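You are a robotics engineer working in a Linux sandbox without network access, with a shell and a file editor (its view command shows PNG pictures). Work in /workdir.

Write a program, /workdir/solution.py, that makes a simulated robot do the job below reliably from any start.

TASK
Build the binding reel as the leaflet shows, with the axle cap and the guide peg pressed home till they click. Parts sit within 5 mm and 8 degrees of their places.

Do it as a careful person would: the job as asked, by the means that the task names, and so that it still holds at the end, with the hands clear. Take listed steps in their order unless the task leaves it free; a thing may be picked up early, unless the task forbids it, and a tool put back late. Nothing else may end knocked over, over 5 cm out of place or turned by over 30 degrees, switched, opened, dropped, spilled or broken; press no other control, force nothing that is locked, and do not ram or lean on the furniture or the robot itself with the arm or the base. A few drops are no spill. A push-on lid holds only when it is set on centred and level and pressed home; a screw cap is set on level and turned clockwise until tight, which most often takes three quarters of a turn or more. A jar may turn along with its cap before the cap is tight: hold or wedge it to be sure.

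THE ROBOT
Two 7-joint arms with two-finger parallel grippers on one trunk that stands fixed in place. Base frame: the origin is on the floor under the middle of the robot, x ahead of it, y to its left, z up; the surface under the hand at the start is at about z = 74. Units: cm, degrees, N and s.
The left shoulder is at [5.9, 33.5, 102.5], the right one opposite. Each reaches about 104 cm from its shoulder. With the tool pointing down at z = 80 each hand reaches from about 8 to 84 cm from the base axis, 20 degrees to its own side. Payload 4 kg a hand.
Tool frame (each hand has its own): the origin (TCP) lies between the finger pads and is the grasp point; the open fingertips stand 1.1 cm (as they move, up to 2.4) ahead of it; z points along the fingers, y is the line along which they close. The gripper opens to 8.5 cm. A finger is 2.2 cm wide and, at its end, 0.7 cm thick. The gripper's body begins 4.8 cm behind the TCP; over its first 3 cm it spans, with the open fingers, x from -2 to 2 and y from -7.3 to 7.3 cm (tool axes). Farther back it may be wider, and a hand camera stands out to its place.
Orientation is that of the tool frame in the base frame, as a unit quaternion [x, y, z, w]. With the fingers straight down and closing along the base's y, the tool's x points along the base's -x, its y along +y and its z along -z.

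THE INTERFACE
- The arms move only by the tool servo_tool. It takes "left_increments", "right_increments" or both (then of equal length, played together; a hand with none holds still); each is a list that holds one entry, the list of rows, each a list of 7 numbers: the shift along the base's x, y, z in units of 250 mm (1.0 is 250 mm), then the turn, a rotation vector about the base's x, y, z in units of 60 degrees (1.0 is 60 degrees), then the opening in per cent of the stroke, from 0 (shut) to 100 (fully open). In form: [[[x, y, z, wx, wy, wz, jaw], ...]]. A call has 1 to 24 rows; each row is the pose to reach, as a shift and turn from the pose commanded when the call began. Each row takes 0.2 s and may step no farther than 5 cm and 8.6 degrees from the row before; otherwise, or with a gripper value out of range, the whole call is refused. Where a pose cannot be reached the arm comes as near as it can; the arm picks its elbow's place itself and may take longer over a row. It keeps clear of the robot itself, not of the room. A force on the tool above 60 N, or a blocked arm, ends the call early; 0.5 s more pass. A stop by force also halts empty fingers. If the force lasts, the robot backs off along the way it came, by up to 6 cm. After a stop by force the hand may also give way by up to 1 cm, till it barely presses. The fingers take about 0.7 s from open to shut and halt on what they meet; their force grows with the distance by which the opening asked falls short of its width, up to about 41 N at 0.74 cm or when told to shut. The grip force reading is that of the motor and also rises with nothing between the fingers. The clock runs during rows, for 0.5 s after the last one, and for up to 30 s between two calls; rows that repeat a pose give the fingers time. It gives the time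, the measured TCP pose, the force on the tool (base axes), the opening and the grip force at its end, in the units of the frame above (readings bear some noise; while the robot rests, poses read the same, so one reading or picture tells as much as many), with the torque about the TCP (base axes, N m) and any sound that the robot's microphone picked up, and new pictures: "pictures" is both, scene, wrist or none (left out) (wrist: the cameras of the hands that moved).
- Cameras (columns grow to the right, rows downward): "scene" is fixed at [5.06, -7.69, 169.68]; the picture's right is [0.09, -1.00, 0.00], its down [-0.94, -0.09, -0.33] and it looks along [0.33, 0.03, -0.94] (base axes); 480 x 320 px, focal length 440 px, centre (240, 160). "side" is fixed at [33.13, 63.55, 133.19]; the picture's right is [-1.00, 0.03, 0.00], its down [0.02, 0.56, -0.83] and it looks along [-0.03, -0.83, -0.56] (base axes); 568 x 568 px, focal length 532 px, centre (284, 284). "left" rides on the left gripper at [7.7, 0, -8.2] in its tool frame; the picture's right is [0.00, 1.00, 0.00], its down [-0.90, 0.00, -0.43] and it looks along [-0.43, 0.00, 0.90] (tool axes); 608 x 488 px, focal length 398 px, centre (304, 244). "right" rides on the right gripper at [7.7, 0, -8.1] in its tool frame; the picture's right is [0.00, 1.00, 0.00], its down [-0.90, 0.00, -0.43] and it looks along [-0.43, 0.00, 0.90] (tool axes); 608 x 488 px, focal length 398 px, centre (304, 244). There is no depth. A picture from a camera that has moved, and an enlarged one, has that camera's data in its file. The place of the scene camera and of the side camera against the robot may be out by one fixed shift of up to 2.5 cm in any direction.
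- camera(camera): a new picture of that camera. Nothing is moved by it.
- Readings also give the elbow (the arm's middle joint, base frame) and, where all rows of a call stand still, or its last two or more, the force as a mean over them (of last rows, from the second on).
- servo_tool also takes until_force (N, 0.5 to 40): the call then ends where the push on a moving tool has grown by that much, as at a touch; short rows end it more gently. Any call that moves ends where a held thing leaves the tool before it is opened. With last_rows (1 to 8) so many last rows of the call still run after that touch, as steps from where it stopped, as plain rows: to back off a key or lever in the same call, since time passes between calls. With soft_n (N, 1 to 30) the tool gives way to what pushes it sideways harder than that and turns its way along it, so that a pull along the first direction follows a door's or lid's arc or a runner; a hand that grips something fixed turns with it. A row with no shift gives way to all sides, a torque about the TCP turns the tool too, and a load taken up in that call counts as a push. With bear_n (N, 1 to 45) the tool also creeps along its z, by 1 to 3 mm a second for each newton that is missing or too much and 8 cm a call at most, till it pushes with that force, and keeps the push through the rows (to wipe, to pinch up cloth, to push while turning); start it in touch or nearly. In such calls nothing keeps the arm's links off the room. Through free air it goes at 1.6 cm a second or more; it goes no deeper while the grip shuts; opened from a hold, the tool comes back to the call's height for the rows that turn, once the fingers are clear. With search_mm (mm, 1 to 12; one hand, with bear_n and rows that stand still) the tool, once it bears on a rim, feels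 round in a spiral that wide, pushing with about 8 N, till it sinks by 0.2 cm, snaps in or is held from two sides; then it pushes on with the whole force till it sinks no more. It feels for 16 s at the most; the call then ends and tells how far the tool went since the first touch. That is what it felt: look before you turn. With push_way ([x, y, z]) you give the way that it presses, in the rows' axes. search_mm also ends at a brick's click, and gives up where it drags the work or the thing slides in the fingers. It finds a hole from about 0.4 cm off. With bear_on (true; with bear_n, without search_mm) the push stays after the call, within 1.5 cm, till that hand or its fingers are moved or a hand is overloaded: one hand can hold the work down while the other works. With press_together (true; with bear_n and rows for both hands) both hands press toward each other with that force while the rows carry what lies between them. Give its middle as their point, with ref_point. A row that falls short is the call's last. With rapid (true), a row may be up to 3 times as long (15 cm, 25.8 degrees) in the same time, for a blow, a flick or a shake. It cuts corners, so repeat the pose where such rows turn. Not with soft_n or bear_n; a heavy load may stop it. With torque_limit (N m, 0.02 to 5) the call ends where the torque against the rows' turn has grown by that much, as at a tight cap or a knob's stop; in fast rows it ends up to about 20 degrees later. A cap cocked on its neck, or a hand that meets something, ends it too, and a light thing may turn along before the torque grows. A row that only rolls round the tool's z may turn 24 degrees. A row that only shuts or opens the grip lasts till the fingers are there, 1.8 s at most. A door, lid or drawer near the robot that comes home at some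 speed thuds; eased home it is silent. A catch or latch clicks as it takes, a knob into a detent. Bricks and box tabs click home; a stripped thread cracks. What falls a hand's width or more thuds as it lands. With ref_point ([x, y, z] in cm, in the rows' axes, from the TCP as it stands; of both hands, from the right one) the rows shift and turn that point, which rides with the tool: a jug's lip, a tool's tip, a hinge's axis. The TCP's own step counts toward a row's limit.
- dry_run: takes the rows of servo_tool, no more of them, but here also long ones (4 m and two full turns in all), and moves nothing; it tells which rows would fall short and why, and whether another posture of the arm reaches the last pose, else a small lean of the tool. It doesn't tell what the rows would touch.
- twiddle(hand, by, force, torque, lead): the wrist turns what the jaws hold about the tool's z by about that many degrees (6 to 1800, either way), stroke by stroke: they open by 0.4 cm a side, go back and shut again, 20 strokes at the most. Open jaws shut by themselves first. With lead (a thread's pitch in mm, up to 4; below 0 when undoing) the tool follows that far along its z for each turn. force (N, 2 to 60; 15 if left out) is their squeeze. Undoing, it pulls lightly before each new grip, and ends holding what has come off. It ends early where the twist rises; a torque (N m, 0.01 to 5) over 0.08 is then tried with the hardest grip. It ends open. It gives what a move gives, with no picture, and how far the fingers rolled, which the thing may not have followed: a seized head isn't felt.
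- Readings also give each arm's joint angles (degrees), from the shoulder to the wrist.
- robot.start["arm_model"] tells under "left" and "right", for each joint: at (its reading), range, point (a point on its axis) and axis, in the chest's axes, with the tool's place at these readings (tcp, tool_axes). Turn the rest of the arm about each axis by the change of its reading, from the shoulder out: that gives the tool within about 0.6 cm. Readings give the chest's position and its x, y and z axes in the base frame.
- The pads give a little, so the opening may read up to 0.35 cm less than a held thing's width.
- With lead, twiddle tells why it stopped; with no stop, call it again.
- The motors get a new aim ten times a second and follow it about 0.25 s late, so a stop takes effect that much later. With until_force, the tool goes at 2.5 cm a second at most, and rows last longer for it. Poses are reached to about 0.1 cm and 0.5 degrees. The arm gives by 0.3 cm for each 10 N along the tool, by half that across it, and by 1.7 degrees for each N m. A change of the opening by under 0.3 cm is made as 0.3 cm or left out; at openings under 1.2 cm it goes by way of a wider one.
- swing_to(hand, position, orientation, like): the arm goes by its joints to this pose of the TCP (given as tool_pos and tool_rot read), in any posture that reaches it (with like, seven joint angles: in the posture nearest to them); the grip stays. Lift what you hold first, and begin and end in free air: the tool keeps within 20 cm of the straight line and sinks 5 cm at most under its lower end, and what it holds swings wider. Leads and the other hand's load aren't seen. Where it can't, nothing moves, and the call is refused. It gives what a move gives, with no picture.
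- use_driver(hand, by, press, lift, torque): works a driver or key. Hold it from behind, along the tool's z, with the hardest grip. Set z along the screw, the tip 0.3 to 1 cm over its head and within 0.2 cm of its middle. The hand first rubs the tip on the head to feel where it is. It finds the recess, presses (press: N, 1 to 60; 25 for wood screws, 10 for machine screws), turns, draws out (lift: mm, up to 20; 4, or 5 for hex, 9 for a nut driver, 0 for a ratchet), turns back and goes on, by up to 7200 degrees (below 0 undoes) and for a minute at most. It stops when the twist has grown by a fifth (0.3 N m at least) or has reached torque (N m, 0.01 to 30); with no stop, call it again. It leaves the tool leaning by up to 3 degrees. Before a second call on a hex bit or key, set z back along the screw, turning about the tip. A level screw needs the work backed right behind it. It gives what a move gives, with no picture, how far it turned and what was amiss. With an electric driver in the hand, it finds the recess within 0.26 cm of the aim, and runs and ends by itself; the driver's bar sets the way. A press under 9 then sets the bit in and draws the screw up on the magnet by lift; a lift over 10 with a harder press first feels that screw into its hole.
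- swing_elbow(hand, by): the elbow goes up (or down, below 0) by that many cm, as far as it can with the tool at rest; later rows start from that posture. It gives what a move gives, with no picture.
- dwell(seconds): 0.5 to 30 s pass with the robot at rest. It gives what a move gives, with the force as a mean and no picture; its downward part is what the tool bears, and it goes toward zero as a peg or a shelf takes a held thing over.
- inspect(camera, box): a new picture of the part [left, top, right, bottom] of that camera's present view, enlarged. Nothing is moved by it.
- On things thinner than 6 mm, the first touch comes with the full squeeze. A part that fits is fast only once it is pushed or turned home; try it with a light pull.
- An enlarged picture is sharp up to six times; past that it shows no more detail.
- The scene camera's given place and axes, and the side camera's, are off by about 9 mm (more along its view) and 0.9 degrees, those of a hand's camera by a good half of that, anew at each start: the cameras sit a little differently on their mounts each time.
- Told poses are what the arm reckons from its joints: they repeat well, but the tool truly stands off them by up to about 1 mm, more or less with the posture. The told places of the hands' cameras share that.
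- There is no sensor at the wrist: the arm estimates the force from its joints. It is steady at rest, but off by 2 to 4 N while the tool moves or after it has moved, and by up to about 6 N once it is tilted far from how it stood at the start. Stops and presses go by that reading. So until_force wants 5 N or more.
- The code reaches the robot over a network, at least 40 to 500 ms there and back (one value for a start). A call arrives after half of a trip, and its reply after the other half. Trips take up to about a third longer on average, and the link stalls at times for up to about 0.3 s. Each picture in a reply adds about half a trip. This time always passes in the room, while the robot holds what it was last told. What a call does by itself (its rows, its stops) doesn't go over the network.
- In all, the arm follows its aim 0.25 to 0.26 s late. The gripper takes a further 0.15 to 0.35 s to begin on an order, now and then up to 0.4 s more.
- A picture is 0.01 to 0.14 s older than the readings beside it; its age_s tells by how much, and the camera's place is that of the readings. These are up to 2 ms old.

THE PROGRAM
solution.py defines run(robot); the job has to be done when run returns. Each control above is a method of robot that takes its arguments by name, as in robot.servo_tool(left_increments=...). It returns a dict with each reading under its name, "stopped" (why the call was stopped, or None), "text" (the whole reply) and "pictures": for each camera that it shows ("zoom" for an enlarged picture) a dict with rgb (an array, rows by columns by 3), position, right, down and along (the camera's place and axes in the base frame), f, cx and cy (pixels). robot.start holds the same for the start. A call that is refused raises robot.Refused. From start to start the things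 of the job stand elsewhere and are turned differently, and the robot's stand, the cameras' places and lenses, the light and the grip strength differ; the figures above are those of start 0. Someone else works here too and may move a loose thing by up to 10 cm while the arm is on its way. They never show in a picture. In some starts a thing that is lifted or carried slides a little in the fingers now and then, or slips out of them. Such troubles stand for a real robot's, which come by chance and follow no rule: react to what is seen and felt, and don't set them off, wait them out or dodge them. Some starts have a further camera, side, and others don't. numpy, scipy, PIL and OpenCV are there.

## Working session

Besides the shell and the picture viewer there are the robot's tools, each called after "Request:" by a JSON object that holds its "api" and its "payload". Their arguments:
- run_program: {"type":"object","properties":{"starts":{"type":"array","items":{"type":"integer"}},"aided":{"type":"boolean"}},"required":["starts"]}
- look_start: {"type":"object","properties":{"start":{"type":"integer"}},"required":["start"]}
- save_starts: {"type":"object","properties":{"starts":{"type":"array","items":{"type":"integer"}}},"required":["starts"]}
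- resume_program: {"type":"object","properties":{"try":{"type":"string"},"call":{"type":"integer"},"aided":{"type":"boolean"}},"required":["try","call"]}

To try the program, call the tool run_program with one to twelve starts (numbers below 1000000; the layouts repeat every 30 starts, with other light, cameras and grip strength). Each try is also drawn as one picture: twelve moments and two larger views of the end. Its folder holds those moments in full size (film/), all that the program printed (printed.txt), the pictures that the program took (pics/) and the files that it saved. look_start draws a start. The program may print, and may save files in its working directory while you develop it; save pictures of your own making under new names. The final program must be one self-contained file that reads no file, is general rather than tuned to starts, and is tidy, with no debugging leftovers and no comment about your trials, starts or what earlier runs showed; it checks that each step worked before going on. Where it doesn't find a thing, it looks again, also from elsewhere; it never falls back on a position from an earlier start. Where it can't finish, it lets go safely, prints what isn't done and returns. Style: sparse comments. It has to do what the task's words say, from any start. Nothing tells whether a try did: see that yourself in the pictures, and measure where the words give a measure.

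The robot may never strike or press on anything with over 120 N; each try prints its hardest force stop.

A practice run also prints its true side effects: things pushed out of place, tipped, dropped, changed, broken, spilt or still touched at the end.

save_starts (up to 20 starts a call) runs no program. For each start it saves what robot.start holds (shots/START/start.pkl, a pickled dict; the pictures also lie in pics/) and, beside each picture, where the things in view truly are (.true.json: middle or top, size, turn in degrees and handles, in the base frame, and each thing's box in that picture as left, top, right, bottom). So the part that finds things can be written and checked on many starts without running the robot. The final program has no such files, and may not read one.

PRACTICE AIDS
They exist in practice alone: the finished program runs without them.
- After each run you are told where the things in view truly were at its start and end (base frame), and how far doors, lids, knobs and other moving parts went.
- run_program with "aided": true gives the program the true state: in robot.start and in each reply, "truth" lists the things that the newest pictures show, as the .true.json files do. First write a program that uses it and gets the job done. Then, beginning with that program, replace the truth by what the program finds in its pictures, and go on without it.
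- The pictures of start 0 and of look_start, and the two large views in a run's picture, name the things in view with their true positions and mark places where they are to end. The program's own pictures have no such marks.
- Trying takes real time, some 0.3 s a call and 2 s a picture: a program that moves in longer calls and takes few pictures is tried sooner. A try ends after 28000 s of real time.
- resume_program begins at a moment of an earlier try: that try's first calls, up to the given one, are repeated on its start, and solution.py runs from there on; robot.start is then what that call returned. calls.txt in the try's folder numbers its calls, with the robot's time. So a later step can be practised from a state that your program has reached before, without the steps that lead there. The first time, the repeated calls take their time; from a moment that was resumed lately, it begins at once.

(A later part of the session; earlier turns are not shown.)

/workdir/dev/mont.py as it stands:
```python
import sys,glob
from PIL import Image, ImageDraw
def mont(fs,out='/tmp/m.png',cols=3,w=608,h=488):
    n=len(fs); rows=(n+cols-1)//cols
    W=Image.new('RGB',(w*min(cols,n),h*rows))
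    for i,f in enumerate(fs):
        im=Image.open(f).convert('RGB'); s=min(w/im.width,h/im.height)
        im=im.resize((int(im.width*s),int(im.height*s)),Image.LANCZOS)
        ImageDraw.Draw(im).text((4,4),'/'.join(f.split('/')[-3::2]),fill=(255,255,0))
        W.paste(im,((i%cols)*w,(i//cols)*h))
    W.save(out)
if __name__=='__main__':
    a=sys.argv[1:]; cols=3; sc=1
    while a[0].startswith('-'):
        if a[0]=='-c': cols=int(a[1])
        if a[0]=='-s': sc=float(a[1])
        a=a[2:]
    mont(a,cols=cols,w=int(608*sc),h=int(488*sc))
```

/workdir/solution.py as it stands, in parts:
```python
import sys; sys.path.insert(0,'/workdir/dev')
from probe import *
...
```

View /tmp/m.png

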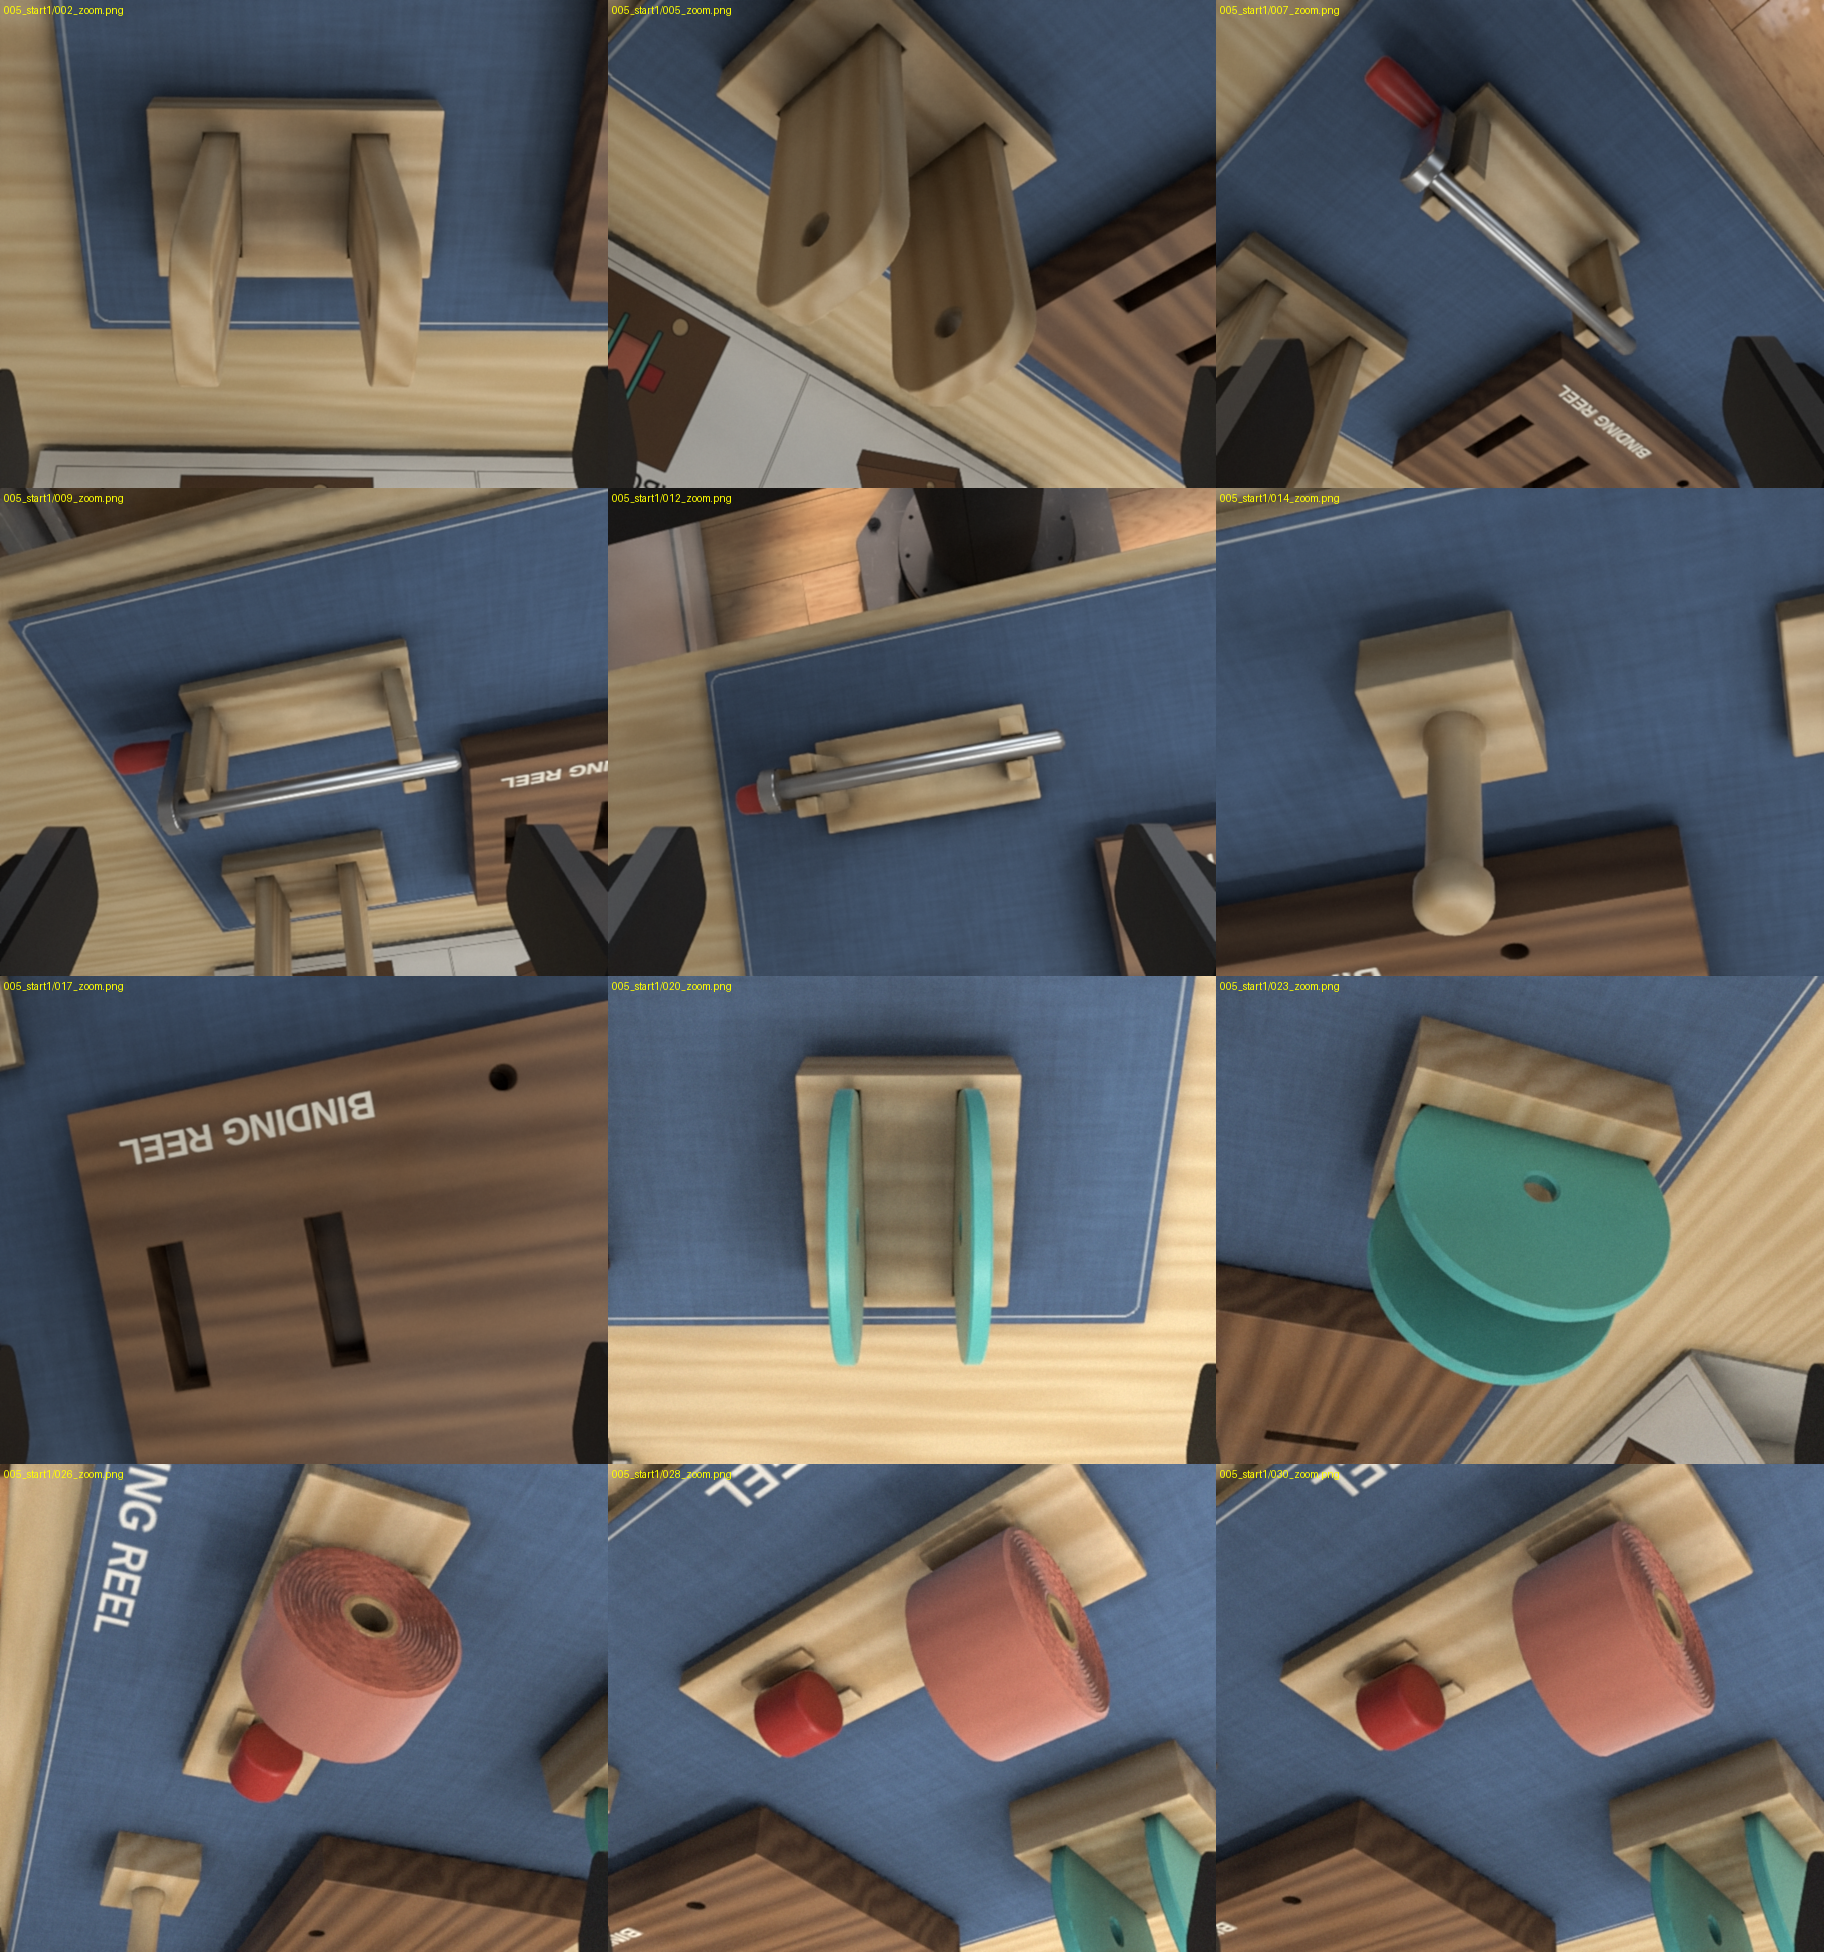

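View /workdir/runs/005_start1/film.png

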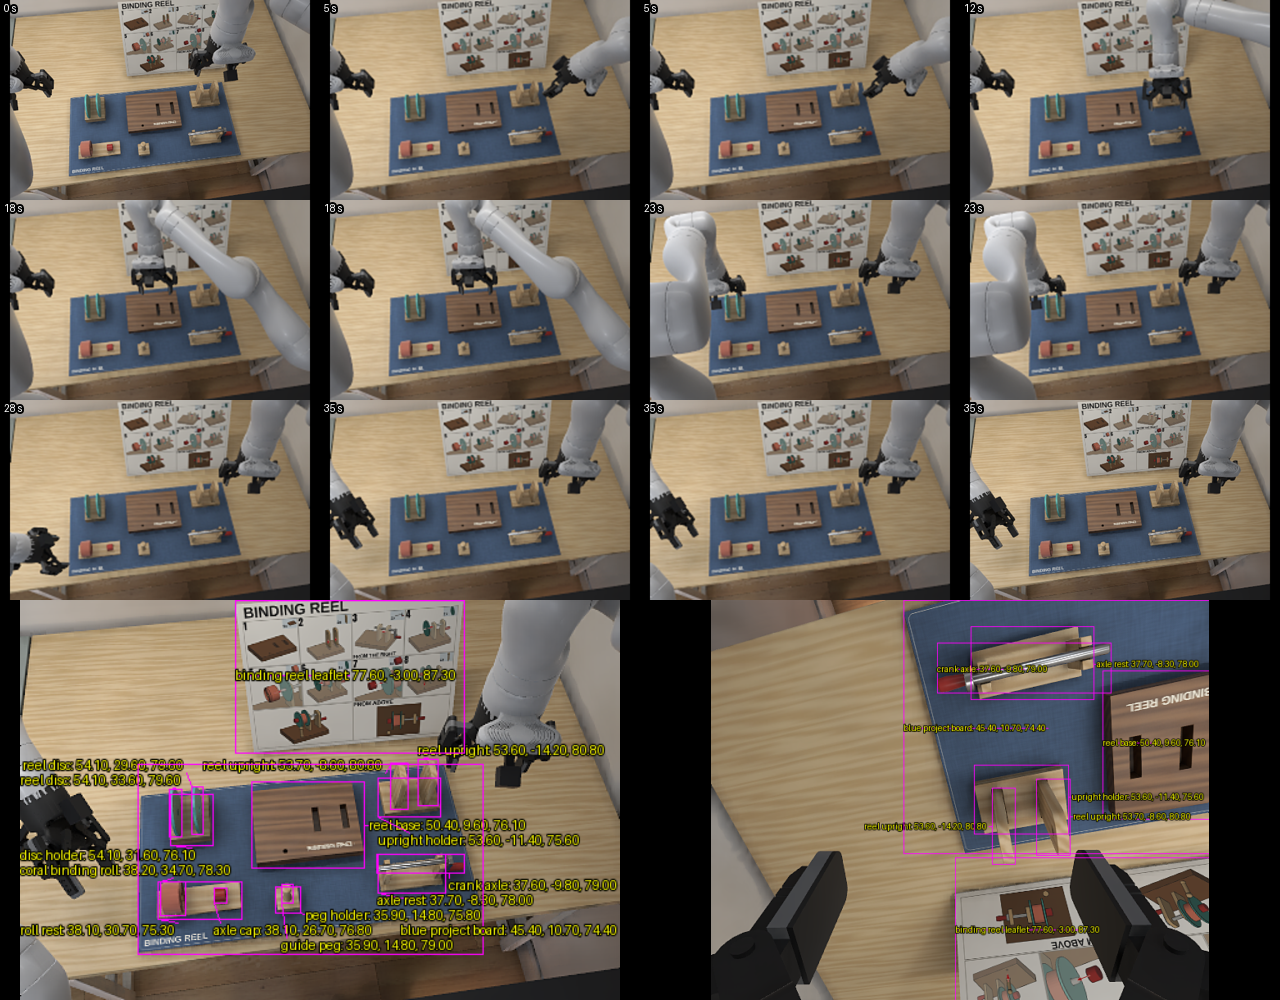

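```bash
cd /workdir; grep -A14 -m1 'stopped in row' runs/005_start1/printed.txt | cut -c1-300; ls runs/005_start1/pics runs/005_start1/film;  python3 dev/mont.py -c 4 -s 0.8 shots/{1,2,3,5,8,10,14,19}/pics/000_side.png
```

```text
!! stopped in row 9 (right hand): the arm was blocked (upper arm on something outside); the commanded pose is now the measured one [0.09415517 3.51118167 0.58770693] t: 5.1
left_tool_pos: [45.66, 42.8, 107.42]
left_tool_rot: [0.0, 1.0, 0.0, 0.001]
left_wrist_force: [1.1, 0.9, 0.3]
left_ft_torque: [-0.28, 0.07, -0.03]
left_opening: 8.5
left_grasp_force: 0.0
left_joint angles: [4.3, 13.6, 24.1, 86.5, -5.6, 80.9, -160.0]
left_elbow: [16.2, 32.81, 143.31]
right_tool
right [ 33.6 -16.7  93.6]
!! None [0.0842917  3.51563668 0.60468774] t: 7.0
left_tool_pos: [45.68, 42.79, 107.42]
left_tool_rot: [0.0, 1.0, 0.0, 0.001]
left_wrist_force: [1.1, 0.6, 0.5]
runs/005_start1/film:
00_0s.png
01_5s.png
02_5s.png
03_12s.png
04_18s.png
05_18s.png
06_23s.png
07_23s.png
08_28s.png
09_35s.png
10_35s.png
11_35s.png

runs/005_start1/pics:
000_left.json
000_left.png
000_right.json
000_right.png
000_scene.json
000_scene.png
000_side.json
000_side.png
001_right.json
001_right.png
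002_zoom.json
002_zoom.png
003_right.json
003_right.png
005_zoom.json
005_zoom.png
006_right.json
006_right.png
007_zoom.json
007_zoom.png
008_right.json
008_right.png
009_zoom.json
009_zoom.png
010_right.json
010_right.png
012_zoom.json
012_zoom.png
013_right.json
013_right.png
014_zoom.json
014_zoom.png
015_right.json
015_right.png
017_zoom.json
017_zoom.png
019_left.json
019_left.png
020_zoom.json
020_zoom.png
022_left.json
022_left.png
023_zoom.json
023_zoom.png
024_left.json
024_left.png
026_zoom.json
026_zoom.png
027_left.json
027_left.png
028_zoom.json
028_zoom.png
029_left.json
029_left.png
030_zoom.json
030_zoom.png
031_left.json
031_left.png
033_zoom.json
033_zoom.png
```

View /tmp/m.png

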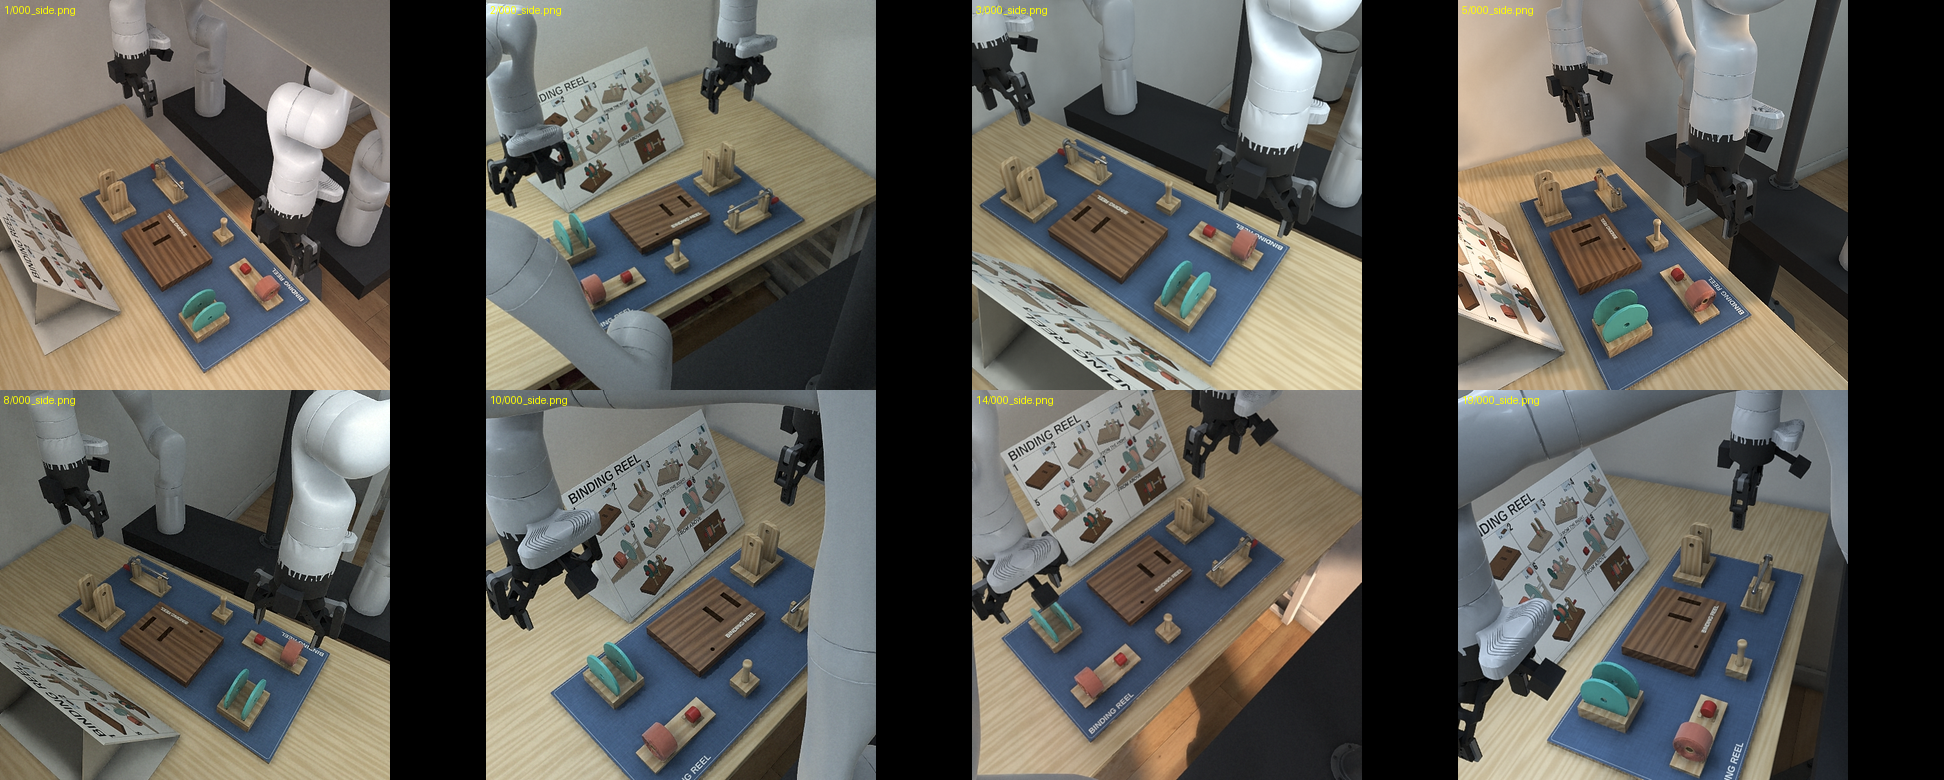

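```bash
cd /workdir; ls . dev runs; cat > dev/ortho.py <<'E'
import numpy as np, cv2, json
from PIL import Image
def load(path):
    c=json.load(open(path.replace('.png','.json')))
    c={k:np.array(v) if isinstance(v,list) else v for k,v in c.items()}
    c['rgb']=np.array(Image.open(path).convert('RGB')); return c
def proj(c,P):
    d=np.asarray(P)-c['position']; z=d@c['along']
    return np.stack([c['cx']+c['f']*(d@c['right'])/z, c['cy']+c['f']*(d@c['down'])/z],-1)
def ortho(c,o,u,v,ru,rv,res,grid=1):
    U,V=np.meshgrid(np.arange(ru[0],ru[1],res)+res/2,np.arange(rv[0],rv[1],res)+res/2)
    P=np.array(o)+U[...,None]*np.array(u)+V[...,None]*np.array(v)
    q=(proj(c,P)-0.5).astype(np.float32)
    im=cv2.remap(c['rgb'],q[...,0],q[...,1],cv2.INTER_CUBIC)
    if grid:
        for a in np.arange(np.ceil(ru[0]/grid)*grid,ru[1],grid):
            for b in np.arange(np.ceil(rv[0]/grid)*grid,rv[1],grid):
                x,y=int((a-ru[0])/res),int((b-rv[0])/res)
                cv2.drawMarker(im,(x,y),(255,0,255) if (a or b) else (255,255,0),cv2.MARKER_CROSS,5)
    return im
E
python3 - <<'E'
import sys; sys.path.insert(0,'/workdir/dev')
from ortho import *
W=[]
for s in range(30):
    ims=[]
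    c=load(f'/workdir/shots/{s}/pics/000_scene.png')
    im=ortho(c,[0,0,74],[0,-1,0],[-1,0,0],(-40,100),(-110,0),0.45,grid=10)
    cv2.putText(im,str(s),(5,20),0,0.7,(255,255,0),2)
    W.append(im)
W=np.vstack([np.hstack(W[i*6:i*6+6]) for i in range(5)])
Image.fromarray(W).save('/tmp/m.png')
E
```

```text
.:
dev
pics
runs
shots
solution.py
start0

dev:
__pycache__
mont.py
probe.py

runs:
003_start1
004_start1
005_start1
```

View /tmp/m.png

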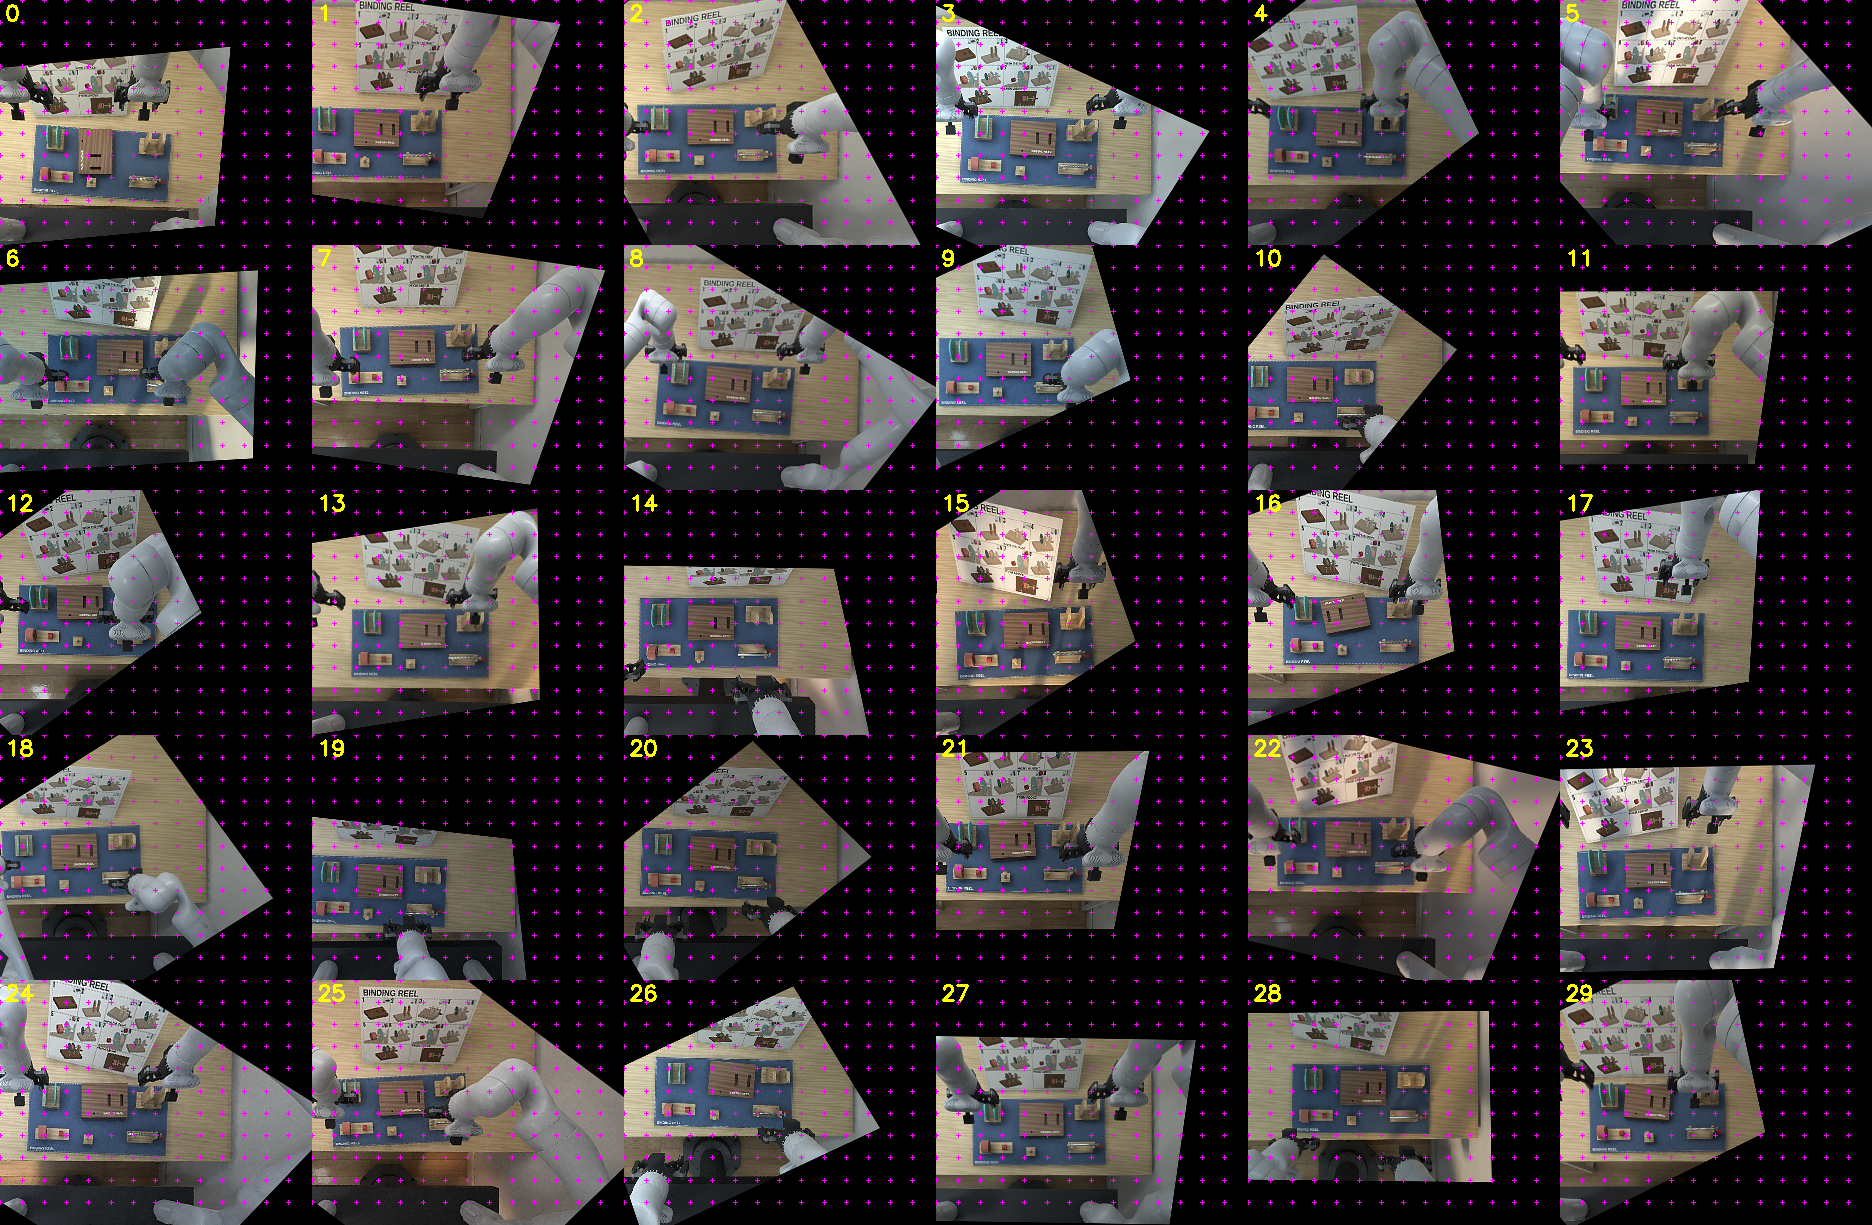

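```bash
cd /workdir; python3 - <<'E'
import sys; sys.path.insert(0,'/workdir/dev')
from ortho import *
a=np.radians(-90.7); u=np.array([np.cos(a),np.sin(a),0]); v=np.array([-np.sin(a),np.cos(a),0]); z=np.array([0,0,1.])
R='/workdir/runs/005_start1/pics/'
c=load(R+'015_right.png')
i1=ortho(c,[50.4,9.6,77.4],u,-v,(-11,11),(-8.5,8.5),0.025)
c=load(R+'005_zoom.png')
i2=ortho(c,np.array([53.6,-14.2,75.2])+0.6*u,v,-z,(-4,4),(-13,4),0.025)
c=load(R+'023_zoom.png')
i3=ortho(c,np.array([54.1,33.6,79.65])-0.3*u,v,-z,(-5.5,5.5),(-8.5,8.5),0.025)
top=np.hstack([i1,i2,i3])
c=load(R+'009_zoom.png')
i4=ortho(c,[37.6,-9.8,80],u,-z,(-10,10),(-5,7),0.025)
c=load(R+'026_zoom.png')
i5=ortho(c,np.array([38.2,34.7,78.35])-1.6*u,v,-z,(-4,4),(-6,6),0.025)
c=load(R+'014_zoom.png')
i6=ortho(c,np.array([35.9,14.8,75.4]),u,-z,(-6.5,6.5),(-9,3),0.025)
bot=np.hstack([i4,i5,i6])
print(top.shape,bot.shape)
Image.fromarray(np.vstack([top,bot])).save('/tmp/m.png')
E
```

```text
(680, 1640, 3) (480, 1640, 3)
```

View /tmp/m.png

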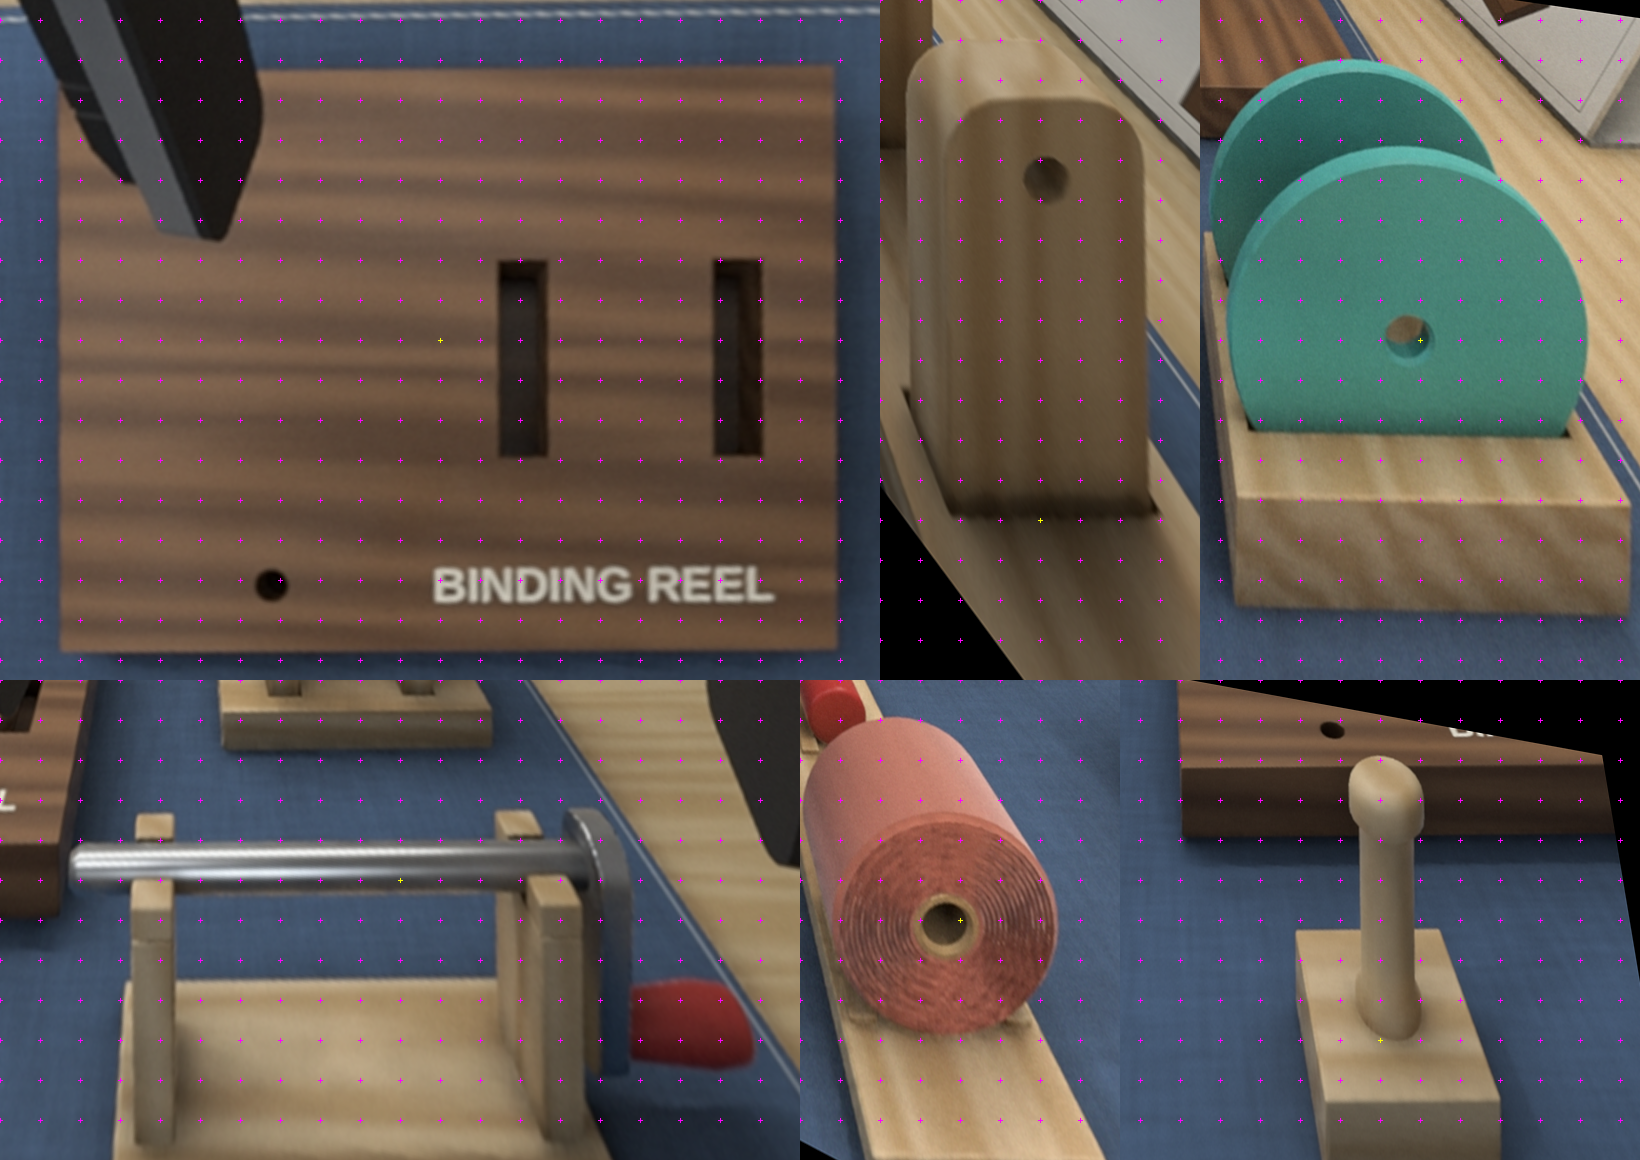

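```bash
cd /workdir; python3 - <<'E'
import pickle,numpy as np
from scipy.spatial.transform import Rotation as Rot
np.set_printoptions(precision=3,suppress=True,linewidth=150)
for s in range(0,30,3):
    d=pickle.load(open(f'shots/{s}/start.pkl','rb'))
    o=''
    for h in('left','right'):
        R=Rot.from_quat(d[h+'_tool_rot']).as_matrix(); c=d['pictures'][h]
        o+=f" {R.T@(c['position']-d[h+'_tool_pos'])} {R.T@c['along']} j7 {d[h+'_joint angles']}"
    print(s,o)
E
cat > dev/probe.py <<'E'
import numpy as np, os, pickle
from scipy.spatial.transform import Rotation as Rot
np.set_printoptions(precision=3,suppress=True,linewidth=170)
def Rz(a): return Rot.from_euler('z',a,degrees=True)
def Ry(a): return Rot.from_euler('y',a,degrees=True)
def Rx(a): return Rot.from_euler('x',a,degrees=True)
def down(phi,tilt=0): return Rz(phi)*Ry(tilt)*Rx(180)
class P:
    def __init__(s,robot):
        s.r=robot; s.st=robot.start
        s.j={h:min(100,s.st[h+'_opening']/8.5*100) for h in('left','right')}
    def pos(s,h): return np.array(s.st[h+'_tool_pos'])
    def rot(s,h): return Rot.from_quat(s.st[h+'_tool_rot'])
    def rel(s,hand,d=(0,0,0),rv=(0,0,0),jaw=None,step=4,hold=0,**kw):
        if jaw is not None: s.j[hand]=jaw/8.5*100
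        d=np.array(d,float); rv=np.array(rv,float)
        n=int(max(np.linalg.norm(d)/step, np.linalg.norm(rv)/8.3))+1
        rows=[list(d*(i+1)/n/25)+list(rv*(i+1)/n/60)+[min(100,s.j[hand])] for i in range(n)]
        rows+=[rows[-1]]*hold
        s.st=s.r.servo_tool(**{hand+'_increments':[rows]},**kw)
        if s.st['stopped']: print('!!',s.st['stopped'])
        return s.st
    def move(s,hand,pos=None,R=None,**kw):
        pos=s.pos(hand) if pos is None else np.array(pos,float); R=s.rot(hand) if R is None else R
        s.rel(hand,pos-s.pos(hand),(R*s.rot(hand).inv()).as_rotvec(degrees=True),**kw)
        return s.pos(hand)-pos,(s.rot(hand)*R.inv()).as_rotvec(degrees=True)
    def show(s,h,tag=''):
        t=s.st; print(tag,h,t['t'],s.pos(h),'F',t[h+'_wrist_force'],'T',t[h+'_ft_torque'],'o',t[h+'_opening'],t[h+'_grasp_force'],'j',t[h+'_joint angles'],'e',t[h+'_elbow'],{k:v for k,v in t.items() if not k.startswith(('left','right','chest')) and k not in('text','pictures','truth','t','stopped')})
    def truth(s,name):
        t=s.r.camera(camera='scene')['truth']
        return [(x['centre'],x['yaw'],x['tilt']) for x in t if x['name']==name]
    def view(s,hand,target,R,dist,zoom=None):
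        c=np.array([7.7,0,-8.15]); a=np.array([-0.4314,0,0.9022])
        pos=np.array(target)-R.apply(c+a*dist)
        e=s.move(hand,pos,R,pictures='wrist',hold=1)
        s.show(hand,str(e))
        if zoom:
            w,h=304/zoom,244/zoom
            s.r.inspect(camera=hand,box=[int(304-w),int(244-h),int(304+w),int(244+h)])
E
cat > solution.py <<'E'
import sys; sys.path.insert(0,'/workdir/dev')
from probe import *
def run(robot):
    p=P(robot); h='right'
    p.rel(h,rv=[0,0,-170]); p.show(h)
    for t,phi in (([50,0,95],0),([53,-14,95],-90),([50,5,90],-90),([50,5,90],0)):
        for k in range(4):
            e=p.move(h,t,down(phi),hold=1); print(k,e)
        p.show(h)
    for d in ([.02,0,0],[.02,0,0],[0,.03,0],[0,-.03,0],[0,0,.03],[0,0,-.03],[0,0,0],[0,0,0],[0,.2,0],[0,-.2,0]):
        a=p.pos(h); p.rel(h,d); print(d,p.pos(h)-a,p.st['right_tool_rot'])
    a=np.radians(-90.7); u=np.array([np.cos(a),np.sin(a),0])
    c=np.array([50.4,9.6,77.4])
    g=c+4.7*u
    p.move(h,g+[0,0,6],down(-0.7),jaw=4.9,hold=4)
    print(p.move(h,g+[0,0,3.5],down(-0.7),hold=1,pictures='both')); p.show(h)
    p.rel(h,[0,0,-3],until_force=8,step=0.5,pictures='both'); p.show(h)
    p.rel(h,jaw=0,pictures='wrist'); p.show(h)
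    p.rel(h,[0,0,.3]);p.show(h)
    p.rel(h,rv=[0,0,45],ref_point=list(-4.7*u),pictures='both'); p.show(h); print(p.truth('reel base'))
    p.rel(h,[0,0,3],pictures='both');p.show(h); print(p.truth('reel base'))
    p.rel(h,[0,0,-3.3],step=1);p.show(h)
    p.rel(h,jaw=4.9);p.show(h)
    p.rel(h,[0,0,10]);p.show(h)
E
```

```text
0  [ 7.63 -0.01 -8.15] [-0.431  0.001  0.902] j7 [-15.0, 24.0, -60.3, 84.4, 20.9, 83.5, 134.5] [ 7.68 -0.02 -8.09] [-0.431  0.     0.902] j7 [-9.0, 17.5, -45.4, 82.7, 12.4, 84.9, 143.8]
3  [ 7.6   -0.015 -8.14 ] [-0.431 -0.001  0.902] j7 [-10.3, 19.8, -25.9, 93.7, 9.1, 68.6, 162.3] [ 7.6  -0.06 -7.88] [-0.43  -0.001  0.903] j7 [-21.6, 30.8, -55.0, 88.5, 25.8, 74.2, 143.3]
6  [ 7.79  0.02 -8.14] [-0.432 -0.001  0.902] j7 [19.6, 24.3, -20.5, 79.7, 8.5, 77.5, 139.7] [ 7.67   0.017 -8.1  ] [-0.432  0.001  0.902] j7 [-41.7, 38.3, -84.2, 91.4, 38.4, 85.4, 135.1]
9  [ 7.677  0.054 -8.115] [-0.43   0.001  0.903] j7 [36.7, 29.8, 72.6, 90.3, -28.7, 81.2, -141.5] [ 7.65  -0.005 -8.12 ] [-0.429 -0.001  0.903] j7 [4.2, 21.7, -35.0, 85.3, 12.6, 76.9, 140.0]
12  [ 7.62 -0.03 -8.17] [-0.43   0.     0.903] j7 [-8.6, 23.2, -31.5, 86.7, 12.4, 73.6, 155.7] [ 7.684 -0.015 -8.125] [-0.43   0.     0.903] j7 [7.0, 19.4, -30.7, 78.8, 9.9, 84.4, 142.9]
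15  [ 7.618  0.042 -8.13 ] [-0.429  0.     0.903] j7 [-34.1, 24.0, -64.0, 80.2, 21.7, 88.8, 151.7] [ 7.67 -0.04 -8.1 ] [-0.429  0.     0.903] j7 [-13.1, 29.3, -49.5, 77.6, 22.1, 82.9, 144.7]
18  [ 7.73  -0.035 -8.13 ] [-0.429  0.001  0.903] j7 [22.4, 23.5, 38.8, 83.6, -14.8, 78.1, -162.9] [ 7.72  0.01 -8.07] [-0.43   0.001  0.903] j7 [12.6, 24.2, -28.7, 81.7, 11.7, 77.0, 138.2]
21  [ 7.67  -0.065 -8.11 ] [-0.429 -0.001  0.903] j7 [-34.7, 32.0, -68.5, 91.9, 30.3, 77.2, 142.1] [ 7.73 -0.01 -8.11] [-0.43   0.     0.903] j7 [1.5, 20.9, -37.6, 83.9, 12.8, 79.5, 140.5]
24  [ 7.754  0.024 -8.136] [-0.43   0.     0.903] j7 [-5.9, 19.5, -24.3, 84.8, 8.0, 77.3, 161.1] [ 7.654  0.031 -8.115] [-0.43   0.001  0.903] j7 [-9.7, 32.4, -47.5, 81.0, 23.9, 76.8, 141.3]
27  [ 7.75  -0.056 -8.1  ] [-0.432  0.002  0.902] j7 [13.2, 22.4, -25.2, 83.6, 9.6, 76.1, 140.9] [ 7.698  0.034 -8.111] [-0.43   0.001  0.903] j7 [-48.9, 31.7, -86.2, 86.3, 31.8, 91.1, 144.1]
```

Request:
{"api": "run_program", "payload": {"starts": [1], "aided": true}}

```text
start 1: the program ran to its end; ended at 51 s after 39 calls; force stops 0; side effects: none; picture: runs/006_start1/film.png
truly, at the start (base frame, cm): reel base middle [50.4, 9.6, 76.1], turned -91.0 degrees; reel upright middle [53.7, -8.6, 80.8], turned -91.0 degrees; reel upright middle [53.6, -14.2, 80.8], turned -91.0 degrees; crank axle middle [37.6, -9.8, 79.0], turned -89.0 degrees; reel disc middle [54.1, 33.6, 79.6], turned 2.0 degrees; reel disc middle [54.1, 29.6, 79.6], turned 2.0 degrees; coral binding roll middle [38.2, 34.7, 78.3], turned 63.0 degrees; axle cap middle [38.1, 26.7, 76.8], turned 168.0 degrees; guide peg middle [35.9, 14.8, 79.0], turned -91.0 degrees; axle rest middle [37.7, -8.3, 78.0], turned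 -91.0 degrees; disc holder middle [54.1, 31.6, 76.1], turned -91.0 degrees; roll rest middle [38.1, 30.7, 75.3], turned -91.0 degrees; upright holder middle [53.6, -11.4, 75.6], turned -91.0 degrees; blue project board middle [45.4, 10.7, 74.4], turned -91.0 degrees; peg holder middle [35.9, 14.8, 75.8], turned -91.0 degrees; binding reel leaflet middle [77.6, -3.0, 87.3], turned -91.0 degrees
truly, at the end (base frame, cm): reel base middle [50.3, 9.6, 76.1], turned -46.0 degrees; reel upright middle [53.7, -8.6, 80.8], turned -91.0 degrees; reel upright middle [53.6, -14.2, 80.8], turned -91.0 degrees; crank axle middle [37.6, -9.8, 79.0], turned -93.0 degrees; reel disc middle [54.1, 33.6, 79.6], turned -129.0 degrees; reel disc middle [54.1, 29.6, 79.6], turned -129.0 degrees; coral binding roll middle [38.2, 34.7, 78.3], turned 89.0 degrees; axle cap middle [38.1, 26.7, 76.8], turned 168.0 degrees; guide peg middle [35.9, 14.8, 79.0], turned -91.0 degrees; blue project board middle [45.4, 10.7, 74.4], turned -91.0 degrees; upright holder middle [53.6, -11.4, 75.6], turned -91.0 degrees; peg holder middle [35.9, 14.8, 75.8], turned -91.0 degrees; axle rest middle [37.7, -8.3, 78.0], turned -91.0 degrees; binding reel leaflet middle [77.6, -3.0, 87.3], turned -91.0 degrees; disc holder middle [54.1, 31.6, 76.1], turned -91.0 degrees; roll rest middle [38.1, 30.7, 75.3], turned -91.0 degrees
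e [26.1, -11.81, 132.72] {}
[0.02, 0, 0] [0. 0. 0.] [1.0, -0.001, -0.001, -0.002]
[0.02, 0, 0] [0. 0. 0.] [1.0, -0.001, -0.001, -0.002]
[0, 0.03, 0] [ 0.05  0.11 -0.11] [1.0, -0.001, -0.001, -0.002]
[0, -0.03, 0] [ 0.   -0.01  0.  ] [1.0, -0.001, -0.001, -0.002]
[0, 0, 0.03] [-0.05 -0.12  0.13] [1.0, -0.001, -0.001, -0.002]
[0, 0, -0.03] [ 0.01  0.01 -0.01] [1.0, -0.001, -0.001, -0.002]
[0, 0, 0] [-0.01  0.    0.  ] [1.0, -0.001, -0.001, -0.002]
[0, 0, 0] [0.01 0.   0.01] [1.0, -0.001, -0.001, -0.002]
[0, 0.2, 0] [ 0.04  0.23 -0.11] [1.0, -0.001, -0.001, -0.002]
[0, -0.2, 0] [-0.04 -0.19  0.08] [1.0, -0.001, -0.001, -0.002]
(array([-0.033, -0.05 ,  0.   ]), array([ 0.112, -0.344,  0.127]))
 right 38.3 [50.31  4.85 80.9 ] F [1.4, 0.1, 0.4] T [0.03, 0.19, 0.03] o 4.91 0.0 j [47.8, 50.2, 14.1, 74.8, -12.9, 56.3, -32.1] e [28.18, -9.41, 129.32] {}
!! stopped in row 7 (right hand): the force on the tool changed by as much as was asked; the commanded pose now lies on the row's line, as far along as the tool got
 right 40.5 [50.37  4.92 78.84] F [0.9, 0.5, 2.3] T [0.08, 0.16, -0.06] o 4.91 0.0 j [47.5, 51.9, 13.6, 75.4, -13.2, 53.9, -31.8] e [28.8, -8.9, 128.31] {'stopped in row 7 (right hand)': "the force on the tool changed by as much as was asked; the commanded pose now lies on the row's line, as far along as the tool got"}
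 right 42.6 [50.38  4.79 78.93] F [0.1, -2.4, 1.8] T [0.4, 0.02, 0.05] o 4.25 31.1 j [47.6, 52.0, 13.8, 75.2, -13.1, 54.3, -31.9] e [28.8, -8.8, 128.32] {}
 right 43.5 [50.35  4.83 78.93] F [0.4, -1.4, -2.2] T [0.2, 0.13, 0.02] o 4.25 30.6 j [47.7, 51.9, 13.8, 75.3, -13.0, 54.3, -32.1] e [28.8, -8.8, 128.32] {}
 right 45.4 [53.69  6.26 78.92] F [2.0, -1.4, -6.4] T [0.1, 0.09, -0.17] o 4.25 30.9 j [40.5, 55.7, 2.4, 65.5, -2.1, 58.7, 6.3] e [32.79, -10.79, 126.18] {}
[([50.3, 9.6, 76.1], -46.0, 0)]
 right 46.8 [53.65  6.2  82.12] F [2.1, -0.1, -4.9] T [-0.12, 0.13, -0.01] o 4.25 30.4 j [40.7, 53.2, 2.4, 64.4, -1.7, 62.1, 6.0] e [31.91, -11.41, 127.71] {}
[([50.3, 9.6, 79.3], -46.0, 0)]
 right 48.6 [53.71  6.24 78.9 ] F [1.9, 2.2, -3.4] T [-0.42, 0.02, -0.11] o 4.25 30.5 j [40.1, 55.9, 2.0, 65.2, -2.1, 59.0, 6.4] e [33.0, -11.02, 126.12] {}
 right 49.8 [53.73  6.25 78.85] F [1.3, 1.9, 0.8] T [-0.33, 0.15, -0.03] o 4.91 0.0 j [40.1, 55.9, 2.0, 65.2, -2.1, 58.9, 6.5] e [33.0, -11.02, 126.12] {}
 right 51.0 [53.7   6.24 88.84] F [2.0, -0.1, 0.3] T [0.06, 0.18, -0.16] o 4.91 0.1 j [40.0, 49.4, 1.8, 59.3, -1.6, 71.3, 6.1] e [30.8, -12.9, 129.8] {}
```

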